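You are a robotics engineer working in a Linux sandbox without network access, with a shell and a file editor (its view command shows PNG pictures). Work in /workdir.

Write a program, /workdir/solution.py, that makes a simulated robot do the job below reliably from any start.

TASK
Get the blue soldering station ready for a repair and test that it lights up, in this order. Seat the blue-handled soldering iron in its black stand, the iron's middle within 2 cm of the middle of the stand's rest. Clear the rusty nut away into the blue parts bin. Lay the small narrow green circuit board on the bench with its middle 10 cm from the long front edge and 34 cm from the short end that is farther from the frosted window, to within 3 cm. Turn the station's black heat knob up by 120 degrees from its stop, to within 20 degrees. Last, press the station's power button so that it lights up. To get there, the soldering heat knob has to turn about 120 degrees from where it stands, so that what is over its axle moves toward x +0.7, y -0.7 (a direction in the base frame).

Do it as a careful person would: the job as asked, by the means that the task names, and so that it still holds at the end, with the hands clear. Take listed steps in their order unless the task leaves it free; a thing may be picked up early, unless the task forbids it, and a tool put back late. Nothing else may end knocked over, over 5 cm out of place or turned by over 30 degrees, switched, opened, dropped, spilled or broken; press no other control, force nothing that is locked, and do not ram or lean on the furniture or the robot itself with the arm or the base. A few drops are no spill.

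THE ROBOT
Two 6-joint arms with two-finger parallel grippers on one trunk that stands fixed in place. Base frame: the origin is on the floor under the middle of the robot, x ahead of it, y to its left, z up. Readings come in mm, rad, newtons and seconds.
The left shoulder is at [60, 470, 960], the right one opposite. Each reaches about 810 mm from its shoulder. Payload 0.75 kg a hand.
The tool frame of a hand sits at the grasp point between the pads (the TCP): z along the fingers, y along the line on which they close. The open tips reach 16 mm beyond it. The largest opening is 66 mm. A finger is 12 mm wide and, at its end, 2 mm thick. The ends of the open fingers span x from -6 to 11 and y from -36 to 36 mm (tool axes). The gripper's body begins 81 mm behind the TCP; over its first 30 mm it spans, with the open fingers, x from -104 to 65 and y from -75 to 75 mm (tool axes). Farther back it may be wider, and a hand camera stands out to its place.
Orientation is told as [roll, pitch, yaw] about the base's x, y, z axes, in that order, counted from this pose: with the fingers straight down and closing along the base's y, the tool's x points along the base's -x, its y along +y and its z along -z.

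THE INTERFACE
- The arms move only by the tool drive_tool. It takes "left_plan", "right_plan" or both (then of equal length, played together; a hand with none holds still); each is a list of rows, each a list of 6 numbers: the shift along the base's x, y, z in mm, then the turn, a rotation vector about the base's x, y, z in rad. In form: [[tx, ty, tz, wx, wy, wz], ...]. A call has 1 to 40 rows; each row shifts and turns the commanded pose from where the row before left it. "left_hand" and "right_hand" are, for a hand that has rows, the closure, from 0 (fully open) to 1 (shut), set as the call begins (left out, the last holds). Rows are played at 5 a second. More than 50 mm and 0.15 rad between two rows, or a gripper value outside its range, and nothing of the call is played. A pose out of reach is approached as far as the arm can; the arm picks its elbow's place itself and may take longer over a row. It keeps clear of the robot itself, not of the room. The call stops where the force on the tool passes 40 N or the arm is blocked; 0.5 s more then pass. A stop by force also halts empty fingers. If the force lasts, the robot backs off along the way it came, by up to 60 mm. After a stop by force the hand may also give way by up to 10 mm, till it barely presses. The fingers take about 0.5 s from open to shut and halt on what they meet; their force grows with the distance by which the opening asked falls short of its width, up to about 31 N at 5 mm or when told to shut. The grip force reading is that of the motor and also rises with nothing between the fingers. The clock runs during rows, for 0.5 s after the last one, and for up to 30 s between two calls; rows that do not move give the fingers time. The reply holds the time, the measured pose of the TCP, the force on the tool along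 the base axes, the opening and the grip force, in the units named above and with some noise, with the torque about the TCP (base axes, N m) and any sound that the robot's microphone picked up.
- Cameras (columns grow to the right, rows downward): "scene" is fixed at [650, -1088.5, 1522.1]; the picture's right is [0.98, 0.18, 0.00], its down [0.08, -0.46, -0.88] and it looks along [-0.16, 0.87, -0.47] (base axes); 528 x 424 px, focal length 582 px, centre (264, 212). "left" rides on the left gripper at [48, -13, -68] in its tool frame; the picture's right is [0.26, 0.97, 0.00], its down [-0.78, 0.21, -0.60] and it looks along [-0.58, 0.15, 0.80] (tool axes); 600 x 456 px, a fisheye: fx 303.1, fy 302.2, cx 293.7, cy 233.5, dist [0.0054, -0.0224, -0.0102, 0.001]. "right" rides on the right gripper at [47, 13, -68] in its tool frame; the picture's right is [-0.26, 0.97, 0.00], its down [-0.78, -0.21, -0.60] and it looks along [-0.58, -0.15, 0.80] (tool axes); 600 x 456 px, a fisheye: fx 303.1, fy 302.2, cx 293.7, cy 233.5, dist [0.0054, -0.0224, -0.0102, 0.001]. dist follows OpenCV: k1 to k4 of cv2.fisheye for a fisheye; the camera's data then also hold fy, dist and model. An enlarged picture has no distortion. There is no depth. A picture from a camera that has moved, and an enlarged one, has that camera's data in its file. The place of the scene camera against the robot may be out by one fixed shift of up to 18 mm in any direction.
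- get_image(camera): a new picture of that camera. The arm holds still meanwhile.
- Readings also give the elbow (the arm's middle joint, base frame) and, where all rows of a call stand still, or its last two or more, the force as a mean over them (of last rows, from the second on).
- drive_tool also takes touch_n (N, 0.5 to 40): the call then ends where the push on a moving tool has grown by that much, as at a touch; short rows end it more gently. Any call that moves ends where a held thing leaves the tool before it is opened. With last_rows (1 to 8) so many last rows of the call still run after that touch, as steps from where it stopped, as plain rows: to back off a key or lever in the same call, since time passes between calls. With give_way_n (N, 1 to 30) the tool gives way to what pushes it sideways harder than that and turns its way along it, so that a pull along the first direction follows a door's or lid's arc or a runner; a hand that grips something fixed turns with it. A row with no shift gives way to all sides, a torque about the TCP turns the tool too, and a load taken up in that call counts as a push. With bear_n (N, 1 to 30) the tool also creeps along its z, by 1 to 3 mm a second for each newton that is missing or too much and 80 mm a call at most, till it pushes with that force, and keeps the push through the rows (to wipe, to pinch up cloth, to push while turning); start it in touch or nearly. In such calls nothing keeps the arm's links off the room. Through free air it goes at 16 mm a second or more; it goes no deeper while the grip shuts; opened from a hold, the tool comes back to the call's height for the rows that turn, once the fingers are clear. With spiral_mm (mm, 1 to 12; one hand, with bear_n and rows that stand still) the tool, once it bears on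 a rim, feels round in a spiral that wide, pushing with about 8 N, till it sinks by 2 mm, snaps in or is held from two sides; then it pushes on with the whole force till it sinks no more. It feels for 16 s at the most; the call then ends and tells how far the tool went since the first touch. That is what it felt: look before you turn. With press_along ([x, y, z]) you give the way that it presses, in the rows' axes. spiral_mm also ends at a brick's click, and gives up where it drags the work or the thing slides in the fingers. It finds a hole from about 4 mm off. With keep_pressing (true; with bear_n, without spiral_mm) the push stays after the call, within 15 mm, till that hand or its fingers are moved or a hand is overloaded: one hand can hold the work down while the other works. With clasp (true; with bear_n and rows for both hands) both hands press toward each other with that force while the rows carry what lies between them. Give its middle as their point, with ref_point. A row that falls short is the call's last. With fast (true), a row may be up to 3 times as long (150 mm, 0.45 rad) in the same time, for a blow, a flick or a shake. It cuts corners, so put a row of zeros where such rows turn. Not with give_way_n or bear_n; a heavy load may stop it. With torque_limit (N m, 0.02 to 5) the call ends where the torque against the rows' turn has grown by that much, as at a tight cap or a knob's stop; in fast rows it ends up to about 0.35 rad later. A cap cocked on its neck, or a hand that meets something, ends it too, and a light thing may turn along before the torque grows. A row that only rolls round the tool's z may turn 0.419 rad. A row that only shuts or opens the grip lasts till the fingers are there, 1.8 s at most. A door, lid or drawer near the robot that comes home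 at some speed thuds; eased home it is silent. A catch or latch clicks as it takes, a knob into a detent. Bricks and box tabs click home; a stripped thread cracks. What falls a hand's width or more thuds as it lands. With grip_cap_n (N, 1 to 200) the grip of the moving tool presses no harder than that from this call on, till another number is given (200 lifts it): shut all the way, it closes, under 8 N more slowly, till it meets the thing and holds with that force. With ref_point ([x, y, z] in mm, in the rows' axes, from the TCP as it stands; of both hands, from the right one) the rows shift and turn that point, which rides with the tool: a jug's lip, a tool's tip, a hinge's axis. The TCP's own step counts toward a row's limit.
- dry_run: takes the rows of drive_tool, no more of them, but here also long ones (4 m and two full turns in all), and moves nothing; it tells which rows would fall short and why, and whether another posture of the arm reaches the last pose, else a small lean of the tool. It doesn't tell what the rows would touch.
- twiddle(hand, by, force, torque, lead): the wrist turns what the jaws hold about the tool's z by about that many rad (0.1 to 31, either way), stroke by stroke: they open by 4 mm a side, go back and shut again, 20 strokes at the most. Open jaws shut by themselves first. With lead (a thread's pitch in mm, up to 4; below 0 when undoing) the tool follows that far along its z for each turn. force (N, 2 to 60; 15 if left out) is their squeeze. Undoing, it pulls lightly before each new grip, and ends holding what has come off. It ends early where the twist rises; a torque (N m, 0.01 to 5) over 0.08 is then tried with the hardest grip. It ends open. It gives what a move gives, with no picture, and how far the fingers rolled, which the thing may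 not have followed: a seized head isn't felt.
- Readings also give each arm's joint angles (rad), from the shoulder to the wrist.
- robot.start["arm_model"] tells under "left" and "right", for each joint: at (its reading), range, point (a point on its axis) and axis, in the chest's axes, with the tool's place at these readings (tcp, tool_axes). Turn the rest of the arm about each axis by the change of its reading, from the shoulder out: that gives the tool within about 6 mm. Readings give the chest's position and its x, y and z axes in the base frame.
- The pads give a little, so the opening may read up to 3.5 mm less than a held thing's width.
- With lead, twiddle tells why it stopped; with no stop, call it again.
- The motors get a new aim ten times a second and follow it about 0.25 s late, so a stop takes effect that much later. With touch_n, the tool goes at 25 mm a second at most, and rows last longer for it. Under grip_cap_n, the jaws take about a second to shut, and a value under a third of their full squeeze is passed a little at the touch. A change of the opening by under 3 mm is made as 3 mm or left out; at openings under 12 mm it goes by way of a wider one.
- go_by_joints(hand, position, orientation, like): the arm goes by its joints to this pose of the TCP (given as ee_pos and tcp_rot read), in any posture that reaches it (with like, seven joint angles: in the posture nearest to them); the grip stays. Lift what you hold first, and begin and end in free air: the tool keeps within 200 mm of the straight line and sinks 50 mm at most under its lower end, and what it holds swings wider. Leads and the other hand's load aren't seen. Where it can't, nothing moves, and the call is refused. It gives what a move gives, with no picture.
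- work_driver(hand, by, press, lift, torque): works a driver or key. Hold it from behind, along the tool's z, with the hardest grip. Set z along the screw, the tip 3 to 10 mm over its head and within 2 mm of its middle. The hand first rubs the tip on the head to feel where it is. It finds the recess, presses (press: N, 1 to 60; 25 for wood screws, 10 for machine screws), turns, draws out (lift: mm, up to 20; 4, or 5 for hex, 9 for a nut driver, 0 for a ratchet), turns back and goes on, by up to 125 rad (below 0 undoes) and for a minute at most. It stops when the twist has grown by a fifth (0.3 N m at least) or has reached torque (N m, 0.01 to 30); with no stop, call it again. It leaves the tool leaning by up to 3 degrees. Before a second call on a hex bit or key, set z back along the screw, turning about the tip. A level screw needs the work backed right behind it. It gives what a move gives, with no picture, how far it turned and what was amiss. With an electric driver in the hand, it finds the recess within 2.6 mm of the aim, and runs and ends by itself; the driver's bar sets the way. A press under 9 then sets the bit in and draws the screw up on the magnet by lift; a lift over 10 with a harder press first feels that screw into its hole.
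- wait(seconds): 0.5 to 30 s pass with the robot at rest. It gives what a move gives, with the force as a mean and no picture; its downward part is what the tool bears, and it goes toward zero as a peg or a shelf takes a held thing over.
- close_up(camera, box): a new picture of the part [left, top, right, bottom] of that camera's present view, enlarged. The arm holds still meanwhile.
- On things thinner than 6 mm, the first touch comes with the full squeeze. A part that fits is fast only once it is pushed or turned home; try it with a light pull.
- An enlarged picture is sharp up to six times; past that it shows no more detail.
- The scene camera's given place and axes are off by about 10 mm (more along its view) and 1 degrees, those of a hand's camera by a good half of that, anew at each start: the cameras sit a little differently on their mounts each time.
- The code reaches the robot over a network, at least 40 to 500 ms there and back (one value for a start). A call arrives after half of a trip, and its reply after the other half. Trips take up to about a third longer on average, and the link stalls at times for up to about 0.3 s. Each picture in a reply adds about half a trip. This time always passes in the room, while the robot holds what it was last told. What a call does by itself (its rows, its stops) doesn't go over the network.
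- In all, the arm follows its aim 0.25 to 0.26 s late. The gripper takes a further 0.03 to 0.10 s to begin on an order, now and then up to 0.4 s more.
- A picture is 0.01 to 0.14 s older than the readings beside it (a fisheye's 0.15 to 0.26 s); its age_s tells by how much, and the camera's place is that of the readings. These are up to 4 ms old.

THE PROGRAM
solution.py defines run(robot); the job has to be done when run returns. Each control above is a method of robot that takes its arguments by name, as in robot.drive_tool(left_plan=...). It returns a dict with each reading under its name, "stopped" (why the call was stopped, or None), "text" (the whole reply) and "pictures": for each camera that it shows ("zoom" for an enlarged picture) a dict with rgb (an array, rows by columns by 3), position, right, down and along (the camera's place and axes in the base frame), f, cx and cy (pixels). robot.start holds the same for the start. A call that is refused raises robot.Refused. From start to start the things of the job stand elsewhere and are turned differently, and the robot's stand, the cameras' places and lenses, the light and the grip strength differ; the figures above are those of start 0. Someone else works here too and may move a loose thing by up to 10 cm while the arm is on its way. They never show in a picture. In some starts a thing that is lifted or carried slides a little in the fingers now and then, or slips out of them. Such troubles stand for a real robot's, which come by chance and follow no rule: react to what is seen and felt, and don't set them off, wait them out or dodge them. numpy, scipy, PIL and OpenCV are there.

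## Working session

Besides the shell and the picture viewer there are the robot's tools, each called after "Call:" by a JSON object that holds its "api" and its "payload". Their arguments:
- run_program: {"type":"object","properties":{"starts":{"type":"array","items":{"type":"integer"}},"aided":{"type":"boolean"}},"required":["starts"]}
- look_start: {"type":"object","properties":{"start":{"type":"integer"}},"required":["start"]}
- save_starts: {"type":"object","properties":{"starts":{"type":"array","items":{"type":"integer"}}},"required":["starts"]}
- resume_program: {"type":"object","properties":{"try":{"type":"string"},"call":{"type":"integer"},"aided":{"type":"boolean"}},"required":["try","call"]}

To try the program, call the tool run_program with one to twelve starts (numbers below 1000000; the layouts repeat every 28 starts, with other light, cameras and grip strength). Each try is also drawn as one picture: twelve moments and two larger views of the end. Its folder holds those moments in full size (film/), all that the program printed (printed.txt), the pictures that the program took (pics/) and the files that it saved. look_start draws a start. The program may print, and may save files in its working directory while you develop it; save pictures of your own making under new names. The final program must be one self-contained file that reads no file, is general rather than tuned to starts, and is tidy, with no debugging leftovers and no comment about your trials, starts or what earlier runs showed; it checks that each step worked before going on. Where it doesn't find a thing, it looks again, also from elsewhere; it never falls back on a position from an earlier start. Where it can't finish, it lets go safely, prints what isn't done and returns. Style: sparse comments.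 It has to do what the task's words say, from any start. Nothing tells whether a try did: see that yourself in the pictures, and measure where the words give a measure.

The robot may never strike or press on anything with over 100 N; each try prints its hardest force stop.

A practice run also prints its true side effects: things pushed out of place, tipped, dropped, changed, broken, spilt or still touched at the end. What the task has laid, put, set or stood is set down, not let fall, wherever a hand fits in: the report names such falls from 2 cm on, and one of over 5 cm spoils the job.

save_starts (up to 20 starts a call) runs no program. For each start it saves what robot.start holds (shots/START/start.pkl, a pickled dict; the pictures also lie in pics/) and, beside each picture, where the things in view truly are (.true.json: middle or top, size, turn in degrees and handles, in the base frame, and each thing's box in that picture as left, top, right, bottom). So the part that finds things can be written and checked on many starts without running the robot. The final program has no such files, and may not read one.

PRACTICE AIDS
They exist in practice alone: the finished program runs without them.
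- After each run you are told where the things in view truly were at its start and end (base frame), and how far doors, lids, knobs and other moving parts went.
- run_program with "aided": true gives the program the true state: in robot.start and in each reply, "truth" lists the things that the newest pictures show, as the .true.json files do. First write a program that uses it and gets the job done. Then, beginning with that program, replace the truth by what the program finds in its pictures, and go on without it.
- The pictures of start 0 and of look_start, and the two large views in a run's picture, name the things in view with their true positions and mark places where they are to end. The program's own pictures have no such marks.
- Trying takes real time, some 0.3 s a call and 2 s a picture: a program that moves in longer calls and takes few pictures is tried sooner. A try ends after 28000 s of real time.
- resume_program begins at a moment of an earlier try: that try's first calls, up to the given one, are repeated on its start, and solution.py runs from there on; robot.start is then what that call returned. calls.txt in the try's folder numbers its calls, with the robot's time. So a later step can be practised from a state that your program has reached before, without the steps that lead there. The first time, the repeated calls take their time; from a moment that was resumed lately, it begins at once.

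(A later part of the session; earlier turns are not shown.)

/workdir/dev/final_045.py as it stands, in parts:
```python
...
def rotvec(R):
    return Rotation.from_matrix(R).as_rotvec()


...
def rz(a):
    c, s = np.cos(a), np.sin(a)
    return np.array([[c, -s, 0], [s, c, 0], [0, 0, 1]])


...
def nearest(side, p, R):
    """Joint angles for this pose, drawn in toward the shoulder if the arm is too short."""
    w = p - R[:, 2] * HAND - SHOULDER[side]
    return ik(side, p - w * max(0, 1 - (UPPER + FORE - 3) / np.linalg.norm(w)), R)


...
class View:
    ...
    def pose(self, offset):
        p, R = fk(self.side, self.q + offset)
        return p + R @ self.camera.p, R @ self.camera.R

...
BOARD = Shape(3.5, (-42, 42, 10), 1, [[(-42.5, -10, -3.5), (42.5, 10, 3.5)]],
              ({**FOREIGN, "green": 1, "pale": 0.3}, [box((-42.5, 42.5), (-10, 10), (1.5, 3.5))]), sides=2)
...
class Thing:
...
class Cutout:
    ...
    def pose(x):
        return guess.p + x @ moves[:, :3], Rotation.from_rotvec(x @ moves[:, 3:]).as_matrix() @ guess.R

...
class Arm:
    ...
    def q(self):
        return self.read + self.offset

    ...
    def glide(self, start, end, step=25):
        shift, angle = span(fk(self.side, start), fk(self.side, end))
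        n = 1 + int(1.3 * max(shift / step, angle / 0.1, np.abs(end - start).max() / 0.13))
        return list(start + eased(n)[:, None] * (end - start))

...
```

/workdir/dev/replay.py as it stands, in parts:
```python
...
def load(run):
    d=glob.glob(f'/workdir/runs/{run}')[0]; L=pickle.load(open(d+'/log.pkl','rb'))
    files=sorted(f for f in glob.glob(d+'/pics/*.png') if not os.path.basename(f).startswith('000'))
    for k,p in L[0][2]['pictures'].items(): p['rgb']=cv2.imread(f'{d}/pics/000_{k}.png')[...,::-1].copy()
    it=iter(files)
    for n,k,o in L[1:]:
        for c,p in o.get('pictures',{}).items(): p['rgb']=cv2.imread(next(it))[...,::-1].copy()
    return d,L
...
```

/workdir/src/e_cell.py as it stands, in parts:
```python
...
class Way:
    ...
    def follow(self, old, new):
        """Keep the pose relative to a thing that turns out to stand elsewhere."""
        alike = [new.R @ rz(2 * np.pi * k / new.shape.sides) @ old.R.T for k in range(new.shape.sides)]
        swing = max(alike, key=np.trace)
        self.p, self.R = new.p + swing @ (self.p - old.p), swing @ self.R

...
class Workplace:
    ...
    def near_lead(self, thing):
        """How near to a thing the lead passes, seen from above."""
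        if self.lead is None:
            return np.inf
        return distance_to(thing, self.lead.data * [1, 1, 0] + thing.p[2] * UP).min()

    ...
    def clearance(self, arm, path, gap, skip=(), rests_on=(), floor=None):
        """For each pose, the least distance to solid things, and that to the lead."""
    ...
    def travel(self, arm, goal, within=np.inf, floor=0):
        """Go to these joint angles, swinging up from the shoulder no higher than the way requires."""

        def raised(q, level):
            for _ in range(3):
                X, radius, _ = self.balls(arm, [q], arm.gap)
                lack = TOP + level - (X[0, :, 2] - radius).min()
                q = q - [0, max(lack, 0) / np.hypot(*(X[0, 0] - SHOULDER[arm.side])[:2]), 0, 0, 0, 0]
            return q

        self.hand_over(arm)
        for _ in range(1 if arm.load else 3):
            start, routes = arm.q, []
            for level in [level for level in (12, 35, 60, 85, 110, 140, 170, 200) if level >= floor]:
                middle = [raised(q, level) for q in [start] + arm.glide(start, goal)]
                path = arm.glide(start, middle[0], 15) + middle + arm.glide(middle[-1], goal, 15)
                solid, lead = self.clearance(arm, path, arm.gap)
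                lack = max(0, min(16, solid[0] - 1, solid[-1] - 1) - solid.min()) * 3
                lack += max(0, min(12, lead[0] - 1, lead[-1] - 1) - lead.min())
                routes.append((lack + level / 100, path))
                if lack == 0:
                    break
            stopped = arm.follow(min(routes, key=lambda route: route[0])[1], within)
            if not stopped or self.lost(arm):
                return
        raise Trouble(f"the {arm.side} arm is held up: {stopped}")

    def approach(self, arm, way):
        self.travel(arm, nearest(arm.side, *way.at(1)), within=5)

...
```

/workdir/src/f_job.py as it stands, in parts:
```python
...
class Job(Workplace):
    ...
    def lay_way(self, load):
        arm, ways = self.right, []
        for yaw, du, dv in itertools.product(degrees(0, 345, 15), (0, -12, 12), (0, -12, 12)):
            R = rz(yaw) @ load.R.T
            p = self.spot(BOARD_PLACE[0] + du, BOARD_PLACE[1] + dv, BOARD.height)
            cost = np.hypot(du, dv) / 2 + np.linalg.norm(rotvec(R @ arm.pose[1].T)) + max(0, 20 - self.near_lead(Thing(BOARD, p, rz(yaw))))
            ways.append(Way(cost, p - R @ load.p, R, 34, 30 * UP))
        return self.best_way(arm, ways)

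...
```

Call:
{"api": "resume_program", "payload": {"try": "046_start2058", "call": 108, "aided": true}}

```text
start 2058: the program ran to its end; ended at 286 s after 2 calls; force stops 0; side effects: key board was dropped, not set down; green circuit board was let fall 8 cm into its place; picture: runs/049_start2058/film.png
truly, at the start (base frame, mm): soldering iron middle [563.0, -388.0, 911.0], turned -45.0 degrees; iron stand top [416.0, -136.0, 931.0], turned -60.0 degrees; rusty nut middle [395.0, -45.0, 906.0], turned 89.0 degrees; salvage bin middle [539.0, 126.0, 962.0], turned -37.0 degrees; green circuit board middle [327.0, -14.0, 903.0], turned 45.0 degrees; soldering heat knob middle [635.0, -109.0, 926.0], turned to 0.0 degrees (shut 0.0, open 240.0); soldering station power button middle [597.0, -62.0, 926.0], slid to -0.0 (shut 0.0, open 2.0)
truly, at the end (base frame, mm): soldering iron middle [405.0, -141.0, 936.0], turned -151.0 degrees; iron stand top [416.0, -136.0, 931.0], turned -60.0 degrees; rusty nut middle [576.0, 100.0, 910.0], turned 118.0 degrees; salvage bin middle [539.0, 126.0, 963.0], turned -37.0 degrees; green circuit board middle [532.0, -238.0, 903.0], turned 80.0 degrees; soldering heat knob middle [635.0, -109.0, 926.0], turned to 0.0 degrees (shut 0.0, open 240.0); soldering station power button middle [597.0, -62.0, 926.0], slid to -0.0 (shut 0.0, open 2.0); soldering iron stand middle [442.0, -121.0, 924.0], turned -60.0 degrees; soldering iron lead middle [482.0, -82.0, 923.0]; soldering station middle [675.0, -32.0, 947.0], turned -45.0 degrees; left test bench drawer middle [661.0, -246.0, 778.0], slid to 0.0 (shut 0.0, open 415.0); television main board middle [817.0, -442.0, 930.0], turned -45.0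 degrees; soldering station cord middle [752.0, 119.0, 916.0]
truly, parts that move: soldering heat knob turns from 0 (shut) to 240 (open) degrees: 0 at the start, 0 to 0 on the way, 0 at the end; soldering station power button slides from 0 (shut) to 2 (open) mm: -0 at the start, -0 to -0 on the way, -0 at the end; left test bench drawer slides from 0 (shut) to 415 (open) mm: 0 at the start, 0 to 0 on the way, 0 at the end
t: 284.9
left_ee_pos: [337.9, 422.6, 1144.6]
left_tcp_rot: [-0.019, 0.021, 0.007]
left_force: [4.6, -2.2, 6.0]
left_torque: [0.08, 0.32, 0.01]
left_finger_gap: 32.0
left_finger_force: 0.0
left_joint angles: [0.154, -0.209, 0.0, 1.515, 0.024, 1.854, 0.166]
left_elbow: [55.8, 471.1, 1266.0]
right_ee_pos: [527.5, -245.0, 1008.7]
right_tcp_rot: [0.093, 0.068, -2.097]
right_force: [8.0, 3.9, 3.8]
right_torque: [-0.18, 0.35, -0.05]
right_finger_gap: 0.0
right_finger_force: 20.3
right_joint angles: [0.464, 0.506, 0.0, 1.019, -0.04, 1.506, 2.566]
right_elbow: [237.1, -382.0, 1194.1]
right joints allow a turn about the tool's z of: [0.349, -5.585]
chest position: [-0.1, 0.1, 960.2]
chest axes: [[1.0, 0.0, 0.0], [0.0, 1.0, 0.0], [0.0, 0.0, 1.0]]
heard: thud
stopped in row 40 (right hand): the held thing left the tool; the commanded pose is now the measured one
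[('green circuit board', [532.0, -238.0, 903.0]), ('television main board', [817.0, -442.0, 930.0])]
taken
[('green circuit board', [532.0, -238.0, 903.0]), ('television main board', [817.0, -442.0, 930.0])]
[('green circuit board', [532.0, -238.0, 903.0]), ('television main board', [817.0, -442.0, 930.0])]
```

```bash
cd /workdir && cp dev/final_045.py solution.py
cp -r src dev/src_045; awk '$1>=115 && $1<=122' runs/047_start2058/trace.txt | grep -v TRUTH | cut -c1-150; for d in runs/044_*; do echo -n "${d: -4}: "; grep -A2 "lay_way cost" $d/trace.txt | grep "move right" | awk '{printf "%s ", $4}'; done; echo
python3 - <<'E'
def sub(f,a,b):
    s=open(f).read(); assert s.count(a)==1,(f,a); open(f,'w').write(s.replace(a,b))
sub('src/f_job.py','''            cost = np.hypot(du, dv) / 2 + np.linalg.norm(rotvec(R @ arm.pose[1].T)) + max(0, 20 - self.near_lead(Thing(BOARD, p, rz(yaw))))
''','''            twist = abs(nearest(arm.side, p, R)[5] - arm.q[5])
            cost = np.hypot(du, dv) / 2 + twist + max(0, 20 - self.near_lead(Thing(BOARD, p, rz(yaw))))
''')
sub('src/e_cell.py','''            stopped = arm.follow(min(routes, key=lambda route: route[0])[1], within)
''','''            path = min(routes, key=lambda route: route[0])[1]
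            stopped = arm.follow(self.sloped(arm, path) if arm.load and arm.load.shape is BOARD else path, within)
''')
sub('src/e_cell.py','''    def approach(self, arm, way):
''','''    def sloped(self, arm, path):
        """The path, coming down as soon as the way is clear, so that a load that slips does not fall far."""
        for k in range(len(path) // 2, len(path) - 1):
            slope = arm.glide(path[k], path[-1], 20)
            if np.min(self.clearance(arm, slope, arm.gap)) > 20:
                return path[:k + 1] + slope
        return path

    def approach(self, arm, way):
''')
E
dev/build.sh
```

```text
115   gap 0 -> 19.0 26.2
115 snared False near 76 gate 0.0
116   move right 6 calls 1 at [332. -14. 965.] err [1.3 1.4 3.6] F [ -3.  -5. -10.] gap 19.0 
116 lay_way cost 0.0 gap 34 z [  0.    0.1 -10. ] x [-0.1 10.   0.1]
119   move right 72 calls 3 at [ 543. -259.  944.] err [ 1.2 -0.3 -2.4] F [-13.  -5.  -0.] gap 19.0 
120 locate right True jump [ 0.2  0.9 -0.3] [-0.4 -0.1  0.2]
120 load circuit board was [ 3.3  0.  12.9] now [ 3.3  0.  12.9] turn [0. 0. 0.] q 0.00 KEPT
122   move right 2 calls 2 at [ 542. -258.  928.] err [ 0.9  0.6 -1.6] F [23. 11.  3.] gap 19.0 
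1140: 33 1141: 17 1142: 9 1143: 11 1144: 20 1145: 68 1146: 25 1147: 9 1148: 7 1149: 9 1150: 8 1151: 10 
```

Call:
{"api": "run_program", "payload": {"starts": [1158,1159,1160,1165,1166,1167], "aided": true}}

```text
start 1158: the program ran to its end; ended at 504 s after 215 calls; force stops 0; side effects: none; picture: runs/050_start1158/film.png
truly, at the start (base frame, mm): soldering iron middle [622.0, -118.0, 912.0], turned -45.0 degrees; iron stand top [449.0, -104.0, 931.0], turned 122.0 degrees; rusty nut middle [377.0, -2.0, 906.0], turned 33.0 degrees; salvage bin middle [550.0, 146.0, 962.0], turned -51.0 degrees; green circuit board middle [335.0, 7.0, 903.0], turned 45.0 degrees; soldering heat knob middle [635.0, -108.0, 926.0], turned to -0.0 degrees (shut 0.0, open 240.0); soldering station power button middle [597.0, -62.0, 926.0], slid to -0.0 (shut 0.0, open 2.0)
truly, at the end (base frame, mm): soldering iron middle [439.0, -111.0, 936.0], turned -148.0 degrees; iron stand top [446.0, -107.0, 931.0], turned 121.0 degrees; rusty nut middle [573.0, 111.0, 910.0], turned 30.0 degrees; salvage bin middle [550.0, 146.0, 963.0], turned -51.0 degrees; green circuit board middle [538.0, -259.0, 903.0], turned 14.0 degrees; soldering heat knob middle [635.0, -109.0, 926.0], turned to 114.0 degrees (shut 0.0, open 240.0); soldering station power button middle [597.0, -62.0, 926.0], slid to -0.0 (shut 0.0, open 2.0); soldering iron stand middle [420.0, -122.0, 924.0], turned 121.0 degrees
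truly, parts that move: soldering heat knob turns from 0 (shut) to 240 (open) degrees: -0 at the start, -0 to 114 on the way, 114 at the end; soldering station power button slides from 0 (shut) to 2 (open) mm: -0 at the start, -0 to 1.3 on the way, -0 at the end; left test bench drawer slides from 0 (shut) to 415 (open) mm: 0 at the start, 0 to 0 on the way, 0 at the end

start 1159: the program ran to its end; ended at 612 s after 269 calls; force stops 2, the hardest at 40 N; side effects: none; picture: runs/050_start1159/film.png
truly, at the start (base frame, mm): soldering iron middle [589.0, -178.0, 911.0], turned -45.0 degrees; iron stand top [507.0, -32.0, 931.0], turned 132.0 degrees; rusty nut middle [392.0, 37.0, 906.0], turned -133.0 degrees; salvage bin middle [592.0, 175.0, 962.0], turned 136.0 degrees; green circuit board middle [346.0, -73.0, 903.0], turned 45.0 degrees; test bench top top [1018.0, -354.0, 900.0], turned -45.0 degrees; soldering heat knob middle [671.0, -73.0, 926.0], turned to 0.0 degrees (shut 0.0, open 240.0); soldering station power button middle [632.0, -27.0, 926.0], slid to -0.0 (shut 0.0, open 2.0); soldering iron lead middle [472.0, -43.0, 910.0]; soldering iron stand middle [485.0, -52.0, 924.0], turned 132.0 degrees
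truly, at the end (base frame, mm): soldering iron middle [499.0, -51.0, 938.0], turned -139.0 degrees; iron stand top [505.0, -47.0, 931.0], turned 127.0 degrees; rusty nut middle [624.0, 136.0, 910.0], turned -46.0 degrees; salvage bin middle [592.0, 175.0, 963.0], turned 136.0 degrees; green circuit board middle [578.0, -220.0, 903.0], turned 14.0 degrees; soldering heat knob middle [676.0, -73.0, 926.0], turned to 117.6 degrees (shut 0.0, open 240.0); soldering station power button middle [637.0, -27.0, 926.0], slid to -0.0 (shut 0.0, open 2.0)
truly, parts that move: soldering heat knob turns from 0 (shut) to 240 (open) degrees: 0 at the start, 0 to 117.6 on the way, 117.6 at the end; soldering station power button slides from 0 (shut) to 2 (open) mm: -0 at the start, -0 to 1.1 on the way, -0 at the end; left test bench drawer slides from 0 (shut) to 415 (open) mm: 0 at the start, 0 to 0 on the way, 0 at the end

start 1160: the program ran to its end; ended at 480 s after 208 calls; force stops 1, the hardest at 40 N; side effects: none; picture: runs/050_start1160/film.png
truly, at the start (base frame, mm): soldering iron middle [626.0, -374.0, 911.0], turned -44.0 degrees; iron stand top [529.0, -154.0, 931.0], turned -39.0 degrees; rusty nut middle [422.0, -21.0, 906.0], turned 1.0 degrees; salvage bin middle [607.0, 135.0, 962.0], turned 142.0 degrees; green circuit board middle [361.0, -60.0, 903.0], turned 45.0 degrees; soldering heat knob middle [706.0, -108.0, 926.0], turned to 0.0 degrees (shut 0.0, open 240.0); soldering station power button middle [668.0, -62.0, 926.0], slid to -0.0 (shut 0.0, open 2.0)
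truly, at the end (base frame, mm): soldering iron middle [526.0, -161.0, 942.0], turned -125.0 degrees; iron stand top [527.0, -156.0, 931.0], turned -39.0 degrees; rusty nut middle [641.0, 111.0, 910.0], turned -40.0 degrees; salvage bin middle [607.0, 134.0, 963.0], turned 141.0 degrees; green circuit board middle [606.0, -259.0, 903.0], turned 15.0 degrees; soldering heat knob middle [708.0, -109.0, 926.0], turned to 117.1 degrees (shut 0.0, open 240.0); soldering station power button middle [669.0, -63.0, 926.0], slid to -0.0 (shut 0.0, open 2.0); soldering iron stand middle [546.0, -133.0, 924.0], turned -39.0 degrees
truly, parts that move: soldering heat knob turns from 0 (shut) to 240 (open) degrees: 0 at the start, 0 to 117.1 on the way, 117.1 at the end; soldering station power button slides from 0 (shut) to 2 (open) mm: -0 at the start, -0 to 1.5 on the way, -0 at the end; left test bench drawer slides from 0 (shut) to 415 (open) mm: 0 at the start, 0 to 0 on the way, 0 at the end

start 1165: the program ran to its end; ended at 606 s after 250 calls; force stops 0; side effects: none; picture: runs/050_start1165/film.png
truly, at the start (base frame, mm): soldering iron middle [482.0, -383.0, 911.0], turned -44.0 degrees; iron stand top [490.0, -150.0, 931.0], turned 102.0 degrees; rusty nut middle [407.0, -13.0, 906.0], turned -51.0 degrees; salvage bin middle [566.0, 42.0, 962.0], turned 135.0 degrees; green circuit board middle [338.0, -132.0, 903.0], turned 45.0 degrees; soldering heat knob middle [635.0, -179.0, 926.0], turned to 0.0 degrees (shut 0.0, open 240.0); soldering station power button middle [597.0, -133.0, 926.0], slid to -0.0 (shut 0.0, open 2.0); soldering iron lead middle [407.0, -139.0, 904.0]; soldering iron stand middle [460.0, -156.0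, 924.0], turned 102.0 degrees
truly, at the end (base frame, mm): soldering iron middle [486.0, -176.0, 938.0], turned -3.0 degrees; iron stand top [473.0, -176.0, 931.0], turned 83.0 degrees; rusty nut middle [624.0, 53.0, 914.0], turned -141.0 degrees; salvage bin middle [566.0, 42.0, 963.0], turned 135.0 degrees; green circuit board middle [536.0, -327.0, 903.0], turned 0.0 degrees; soldering heat knob middle [635.0, -179.0, 926.0], turned to 117.0 degrees (shut 0.0, open 240.0); soldering station power button middle [597.0, -132.0, 926.0], slid to -0.0 (shut 0.0, open 2.0); soldering iron stand middle [443.0, -173.0, 924.0], turned 83.0 degrees; soldering iron lead middle [395.0, -83.0, 907.0]
truly, parts that move: soldering heat knob turns from 0 (shut) to 240 (open) degrees: 0 at the start, 0 to 117 on the way, 117 at the end; soldering station power button slides from 0 (shut) to 2 (open) mm: -0 at the start, -0 to 0.6 on the way, -0 at the end; left test bench drawer slides from 0 (shut) to 415 (open) mm: 0 at the start, 0 to 0 on the way, 0 at the end

start 1166: the program ran to its end; ended at 538 s after 235 calls; force stops 0; side effects: none; picture: runs/050_start1166/film.png
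truly, at the start (base frame, mm): soldering iron middle [642.0, -229.0, 911.0], turned -45.0 degrees; iron stand top [459.0, -15.0, 931.0], turned -42.0 degrees; rusty nut middle [434.0, 105.0, 906.0], turned -65.0 degrees; salvage bin middle [636.0, 184.0, 962.0], turned 135.0 degrees; green circuit board middle [348.0, 4.0, 903.0], turned 45.0 degrees; soldering heat knob middle [706.0, -38.0, 926.0], turned to 0.0 degrees (shut 0.0, open 240.0); soldering station power button middle [668.0, 9.0, 926.0], slid to -0.0 (shut 0.0, open 2.0)
truly, at the end (base frame, mm): soldering iron middle [462.0, 2.0, 945.0], turned -133.0 degrees; iron stand top [455.0, -6.0, 931.0], turned -43.0 degrees; rusty nut middle [672.0, 157.0, 910.0], turned 157.0 degrees; salvage bin middle [637.0, 184.0, 963.0], turned 135.0 degrees; green circuit board middle [611.0, -185.0, 903.0], turned 29.0 degrees; soldering heat knob middle [775.0, -84.0, 926.0], turned to 0.0 degrees (shut 0.0, open 240.0); soldering station power button middle [716.0, -71.0, 926.0], slid to -0.0 (shut 0.0, open 2.0)
truly, parts that move: soldering heat knob turns from 0 (shut) to 240 (open) degrees: 0 at the start, 0 to 0 on the way, 0 at the end; soldering station power button slides from 0 (shut) to 2 (open) mm: -0 at the start, -0 to -0 on the way, -0 at the end; left test bench drawer slides from 0 (shut) to 415 (open) mm: 0 at the start, 0 to 0 on the way, 0 at the end
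Stopped: the knob cannot be reached. Not done: heat knob turned up, station switched on.

start 1167: the program ran to its end; ended at 570 s after 251 calls; force stops 0; side effects: none; picture: runs/050_start1167/film.png
truly, at the start (base frame, mm): soldering iron middle [576.0, -301.0, 911.0], turned -44.0 degrees; iron stand top [487.0, -20.0, 931.0], turned -106.0 degrees; rusty nut middle [388.0, 44.0, 906.0], turned 20.0 degrees; salvage bin middle [600.0, 188.0, 962.0], turned 135.0 degrees; green circuit board middle [329.0, -47.0, 903.0], turned 45.0 degrees; soldering heat knob middle [671.0, -73.0, 926.0], turned to 0.0 degrees (shut 0.0, open 240.0); soldering station power button middle [632.0, -27.0, 926.0], slid to -0.0 (shut 0.0, open 2.0); soldering iron lead middle [465.0, -92.0, 906.0]; soldering iron stand middle [516.0, -28.0, 924.0], turned -106.0 degrees
truly, at the end (base frame, mm): soldering iron middle [491.0, -17.0, 940.0], turned -7.0 degrees; iron stand top [495.0, -21.0, 931.0], turned -104.0 degrees; rusty nut middle [633.0, 163.0, 910.0], turned 39.0 degrees; salvage bin middle [600.0, 188.0, 963.0], turned 135.0 degrees; green circuit board middle [573.0, -223.0, 903.0], turned 30.0 degrees; soldering heat knob middle [670.0, -74.0, 926.0], turned to 116.5 degrees (shut 0.0, open 240.0); soldering station power button middle [631.0, -27.0, 926.0], slid to -0.0 (shut 0.0, open 2.0)
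truly, parts that move: soldering heat knob turns from 0 (shut) to 240 (open) degrees: 0 at the start, 0 to 116.5 on the way, 116.5 at the end; soldering station power button slides from 0 (shut) to 2 (open) mm: -0 at the start, -0 to 1.3 on the way, -0 at the end; left test bench drawer slides from 0 (shut) to 415 (open) mm: 0 at the start, 0 to 0 on the way, 0 at the end
```

```bash
cd /workdir; for d in runs/050_*; do echo -n "${d: -4}: "; grep -A2 "lay_way cost" $d/trace.txt | grep "move right" | awk '{printf "%s ", $4}'; done; echo; grep -v "locate\|TRUTH\|move right\|move left\|find bin\|   gap\|# scan\|find nut\|find circ" runs/050_start1166/trace.txt | cut -c1-150; cat dev/knobmove.py
```

```text
1158: 27 1159: 20 1160: 25 1165: 25 1166: 9 1167: 8 
11 find stand True [111.6 118.7  31. ] yaw 93 q 1.00 seen 1.00 moved None
11 find iron True [391.9  94.1  11. ] yaw 1 q 0.78 seen 1.00 moved None
19 ##### make_room
33 find stand True [112.3 116.2  31. ] yaw 93 q 0.93 seen 1.00 moved [ 0.6 -2.5  0. ]
33 find iron True [391.9  94.1  11. ] yaw 1 q 0.77 seen 1.00 moved [0. 0. 0.]
33 ##### move_aside circuit board
33 board_way cost 2.6 gap 44 z [-0.   3.6 -9.3] x [ 0.  -9.3 -3.6]
39 ##### stow
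39 snared False near 156 gate 0.0
40 ##### set_down
46 ##### review
59 find stand True [111.9 117.7  31. ] yaw 92 q 0.98 seen 1.00 moved [-0.3  1.5  0. ]
59 find iron True [391.4  94.6  11. ] yaw 1 q 0.80 seen 1.00 moved [-0.5  0.5  0. ]
59 iron_offset [ -35.3 -278.2  -20. ] strayed 2 ('q 0.80', 'dir', array([ -0.3, -10. ,   0. ]))
59 ##### seat_iron
59 iron_way cost 14.0 gap 35 z [-2.1  3.3 -9.2] x [ 9.8  0.8 -2. ]
62 find iron True [392.9  94.2  11. ] yaw -0 q 0.73 seen 1.00 moved [ 1.5 -0.4  0. ]
65 seat_way cost 2.1 gap 36 z [-0.1  3.1 -9.5] x [ 0.5 -9.5 -3.1]
67 load iron was [ 7.5  0.  10.9] now [ 7.5  0.  10.9] turn [0. 0. 0.] q 0.00 KEPT
67 ##### hunt stand
69 load iron was [ 7.5  0.  10.9] now [ 7.5  0.  10.9] turn [0. 0. 0.] q 0.00 KEPT
69 find stand True [113.1 119.2  31. ] yaw 92 q 0.97 seen 0.87 moved [1.2 1.6 0. ]
69 seat_way cost 2.3 gap 36 z [-0.1  3.1 -9.5] x [ 0.4 -9.5 -3.1]
71 load iron was [ 7.5  0.  10.9] now [ 7.5  0.  10.9] turn [0. 0. 0.] q 0.00 KEPT
90 find stand True [112.6 118.7  31. ] yaw 92 q 0.64 seen 0.53 moved [-0.5 -0.6  0. ]
90 find iron True [118.4 116.   45.9] yaw -76 q 0.81 seen 1.00 moved [5.9 7.8 6.4]
90 iron_offset [-2.8 -5.7 14.9] strayed 3 ('q 0.81', 'dir', array([-9.4, -2. ,  2.7]))
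90 iron_way cost 22.2 gap 50 z [-0.9  3.4 -9.4] x [ 2.2 -9.1 -3.5]
93 find iron True [118.1 116.9  45.6] yaw -75 q 0.82 seen 1.00 moved [-0.4  0.9 -0.3]
96 ##### free_lead
97 seat_way cost 14.9 gap 36 z [-0.2  6.7 -7.4] x [ 0.2 -7.4 -6.7]
99 load iron was [14.3 -0.1  0.5] now [14.3 -0.1  0.5] turn [0. 0. 0.] q 0.00 KEPT
99 ##### hunt stand
101 load iron was [14.3 -0.1  0.5] now [ 8.4 -0.1 -1.9] turn [-0.   9.7  0. ] q 0.50 
101 find stand False [112.6 118.7  31. ] yaw 92 q 0.64 seen 0.53 moved [0. 0. 0.]
103 load iron was [ 8.4 -0.1 -1.9] now [ 8.4 -0.1 -1.9] turn [0. 0. 0.] q 0.50 KEPT
103 find stand False [112.6 118.7  31. ] yaw 92 q 0.64 seen 0.53 moved [0. 0. 0.]
105 load iron was [ 8.4 -0.1 -1.9] now [ 8.4 -0.1 -1.9] turn [0. 0. 0.] q 0.50 KEPT
105 find stand False [112.6 118.7  31. ] yaw 92 q 0.64 seen 0.53 moved [0. 0. 0.]
107 load iron was [ 8.4 -0.1 -1.9] now [ 8.4 -0.1 -1.9] turn [0. 0. 0.] q 0.50 KEPT
107 find stand True [102.9 117.3  31. ] yaw 92 q 0.97 seen 0.59 moved [-9.7 -1.3  0. ]
107 seat_way cost 34.7 gap 36 z [-0.2  5.9 -8.1] x [ 0.3 -8.1 -5.9]
109 load iron was [ 8.4 -0.1 -1.9] now [12.9 -0.1 -4. ] turn [ 0.  14.3 -0. ] q 0.46 
109 seat_way cost 53.8 gap 36 z [-0.2  6.7 -7.4] x [ 0.3 -7.4 -6.7]
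111 load iron was [12.9 -0.1 -4. ] now [12.9 -0.1 -4. ] turn [0. 0. 0.] q 0.46 KEPT
130 find stand True [103.9 117.4  31. ] yaw 92 q 0.62 seen 0.55 moved [1. 0. 0.]
130 find iron True [107.7 102.1  38.8] yaw -83 q 0.86 seen 1.00 moved [ 6.3 -2.7  3.4]
130 iron_offset [-15.4  -3.1   7.8] strayed 8 ('q 0.86', 'dir', array([-10. ,  -0.8,   0.2]))
130 iron_way cost 72.3 gap 50 z [-4.1  5.3 -7.4] x [-1.5 -8.4 -5.2]
133 find iron True [106.9 105.   38.8] yaw -83 q 0.83 seen 0.86 moved [-0.9  2.9 -0.1]
136 seat_way cost 17.3 gap 36 z [-2.2  3.  -9.3] x [-1.1 -9.5 -2.8]
138 load iron was [10.   0.1  4.6] now [12.5  0.1  3.5] turn [0.  6.3 0. ] q 0.73 
138 ##### hunt stand
140 load iron was [12.5  0.1  3.5] now [11.7  0.1  2.7] turn [-0.   3.4  0. ] q 0.76 
140 find stand True [104.2 117.9  31. ] yaw 90 q 0.75 seen 0.43 moved [0.2 0.5 0. ]
140 seat_way cost 20.9 gap 36 z [-0.6  4.5 -8.9] x [-0.6 -8.9 -4.5]
142 load iron was [11.7  0.1  2.7] now [11.7  0.1  2.7] turn [0. 0. 0.] q 0.76 KEPT
161 find stand True [103.7 122.   31. ] yaw 92 q 0.70 seen 0.60 moved [-0.5  4.1  0. ]
161 find iron True [103.5 129.6  42.5] yaw -88 q 0.85 seen 1.00 moved [ 0.7  6.2 -3.4]
161 iron_offset [ 7.7 -0.1 11.5] strayed 10 ('q 0.85', 'dir', array([-9.7, -0.1,  2.6]))
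161 ##### uncover_board
161 ##### bin_nut
161 nut_way cost 8.2 gap 46 z [ 3.1 -0.2 -9.5] x [ 8.2 -5.1  2.7]
161 nut_way cost 62.4 gap 46 z [-0.   5.3 -8.5] x [ 0.1 -8.5 -5.3]
161 nut_way cost 8.2 gap 46 z [ 3.1 -0.2 -9.5] x [ 8.2 -5.1  2.7]
168 snared False near -5 gate 0.0
169 bin_way cost 14.4 gap 32 z [ 5.9  1.5 -8. ] x [-8.1  0.9 -5.8]
172 load nut was [ 3.4 -0.1 12.2] now [ 3.4 -0.1 12.2] turn [0. 0. 0.] q 0.00 KEPT
172 stays True
179 shows_nut True
184 ##### review
198 find stand True [103.4 122.   31. ] yaw 91 q 0.68 seen 0.57 moved [-0.2 -0.   0. ]
198 find iron True [103.9 131.   41.5] yaw -88 q 0.86 seen 1.00 moved [ 0.4  1.3 -1. ]
198 iron_offset [ 9.  -0.8 10.5] strayed 11 ('q 0.86', 'dir', array([-9.6, -0.2,  2.8]))
198 ##### lay_board
198 board_way cost 2.6 gap 44 z [ 1.8  3.1 -9.3] x [-4.6 -8.1 -3.6]
204 snared False near 186 gate 0.0
205 lay_way cost 0.1 gap 34 z [ 1.   3.5 -9.3] x [-2.4 -9.  -3.7]
207 load circuit board was [ 9.  0. 13.] now [ 9.  0. 13.] turn [0. 0. 0.] q 0.00 KEPT
213 ##### review
226 find stand True [103.2 122.   31. ] yaw 91 q 0.70 seen 0.57 moved [-0.2 -0.   0. ]
226 find iron True [103.9 130.1  42.3] yaw -87 q 0.86 seen 1.00 moved [-0.  -0.8  0.8]
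226 iron_offset [ 8.1 -0.9 11.3] strayed 11 ('q 0.86', 'dir', array([-9.6, -0.3,  2.8]))
226 ##### turn_knob
227 stroke_way cost 43.0 gap 34 z [ 1.7  8.7 -4.6] x [ 3.4 -4.9 -8. ]
234 find station True [360.  280.9  26. ] yaw 128 q 0.87 seen 0.69 moved [83.7 -1.   0. ]
calls 236 real 632 cpu 64
import sys,glob,pickle,re,numpy as np
for d in sorted(glob.glob('/workdir/runs/'+sys.argv[1])):
    L=pickle.load(open(d+'/log.pkl','rb')); out=d.split('/')[-1]
    marks=[(int(m[1]),m[2]) for l in open(d+'/trace.txt') if (m:=re.match(r'(\d+) ##### (make_room|seat_iron|bin_nut|lay_board|turn_knob|switch_on)',l))]
    for name in ('soldering heat knob','salvage bin','iron stand'):
        last=None;first=None
        for i,(n,k,o) in enumerate(L):
            for t in o.get('truth') or []:
                if t['name']==name:
                    p=np.array(t.get('centre') or t.get('top'))
                    if last is not None and np.linalg.norm(p-last)>4: out+=f" {name[-5:]}@{i}({[m for j,m in marks if j<=i][-1][:4]}){(p-last)[:2].astype(int).tolist()}"
                    last=p
    print(out)
```

View /workdir/runs/050_start1166/film.png

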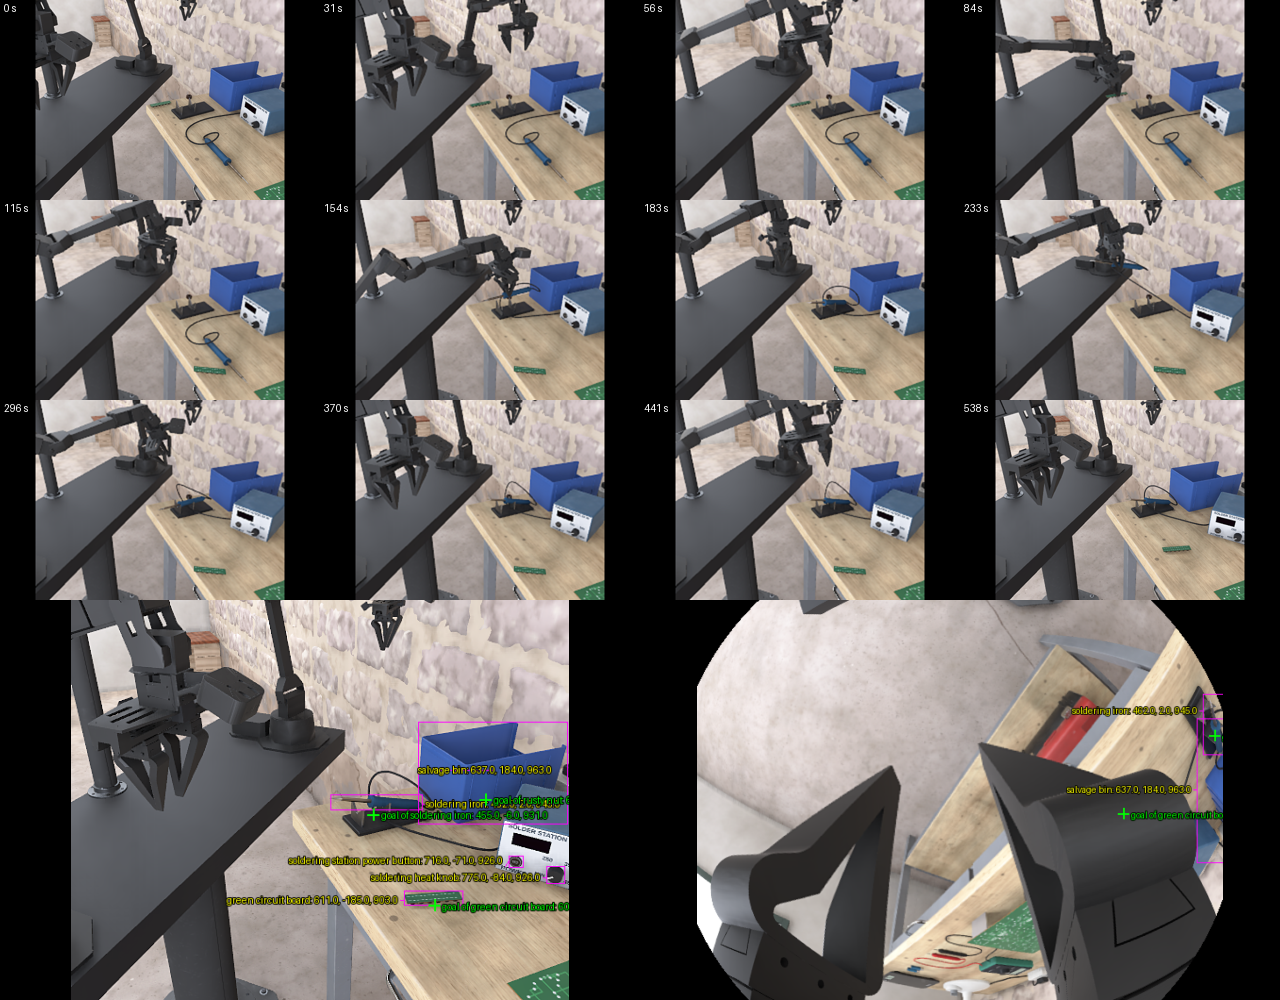

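```bash
cd /workdir && ls dev src && wc -l src/*.py && ls | head -50
```

```text
dev:
a.png
b.png
b1.png
b1013.pkl
b1120.pkl
b2.png
b2032.pkl
base.py
bin1.py
blind.py
build.sh
close.pkl
close.py
close2.py
collect.py
cov.py
data.py
dir1.py
dir2.py
dir3.pkl
dir3.py
dir4.py
ed.py
ends.py
ex1.py
ex2.py
ex3.py
ex4.py
exp_press.py
exp_seat.py
final_030.py
final_033.py
final_045.py
grips.py
harness.py
inject.py
knobmove.py
lag2.pkl
lag2.py
lag3.py
lag4.py
lagfit.py
lagtrace.py
lastpic.py
lead1.py
lead2.py
lead3.py
lead4.py
lead5.py
lead_old_draft.py
loc0.py
m_right0.png
m_right12.png
m_right24.png
m_scene0.png
m_scene12.png
m_scene24.png
mont.py
mounts.pkl
nutstat.py
off.pkl
ov.py
p006.pkl
p1.py
p11.py
p12.py
p13.py
p14.py
p15.py
p16.py
p17.py
p18.py
p19.py
p2.py
p20.py
p21.py
p22.py
p23.py
p24.py
p25.py
p26.py
p27.py
p28.py
p29.py
p3.py
p30.py
p31.py
p4.py
p5.py
p6.py
p7.py
p8.py
p9.py
pan.pkl
pan.py
pan2.py
pan3.py
pan4.py
pics.py
plan.py
prep.py
replay.py
rs.py
seat5.py
seatsum.py
seq.py
sets
sets.py
src_018
src_020
src_021
src_023
src_025
src_027
src_028
src_029
src_032
src_045
survey_eval.py
sv.py
swept.py
t.sh
t1.py
t10.py
t11.py
t12.py
t13.py
t14.py
t15.py
t16.py
t17.py
t18.py
t19.py
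t2.py
t3.py
t4.py
t5.py
t6.py
t7.py
t8.py
t9.py
tr.sh
truth.py
wrap.py

src:
a_kin.py
b_view.py
c_things.py
d_arm.py
e_cell.py
f_job.py
  101 src/a_kin.py
  222 src/b_view.py
  370 src/c_things.py
  152 src/d_arm.py
  360 src/e_cell.py
  648 src/f_job.py
 1853 total
dev
pics
runs
shots
solution.py
src
start0
```

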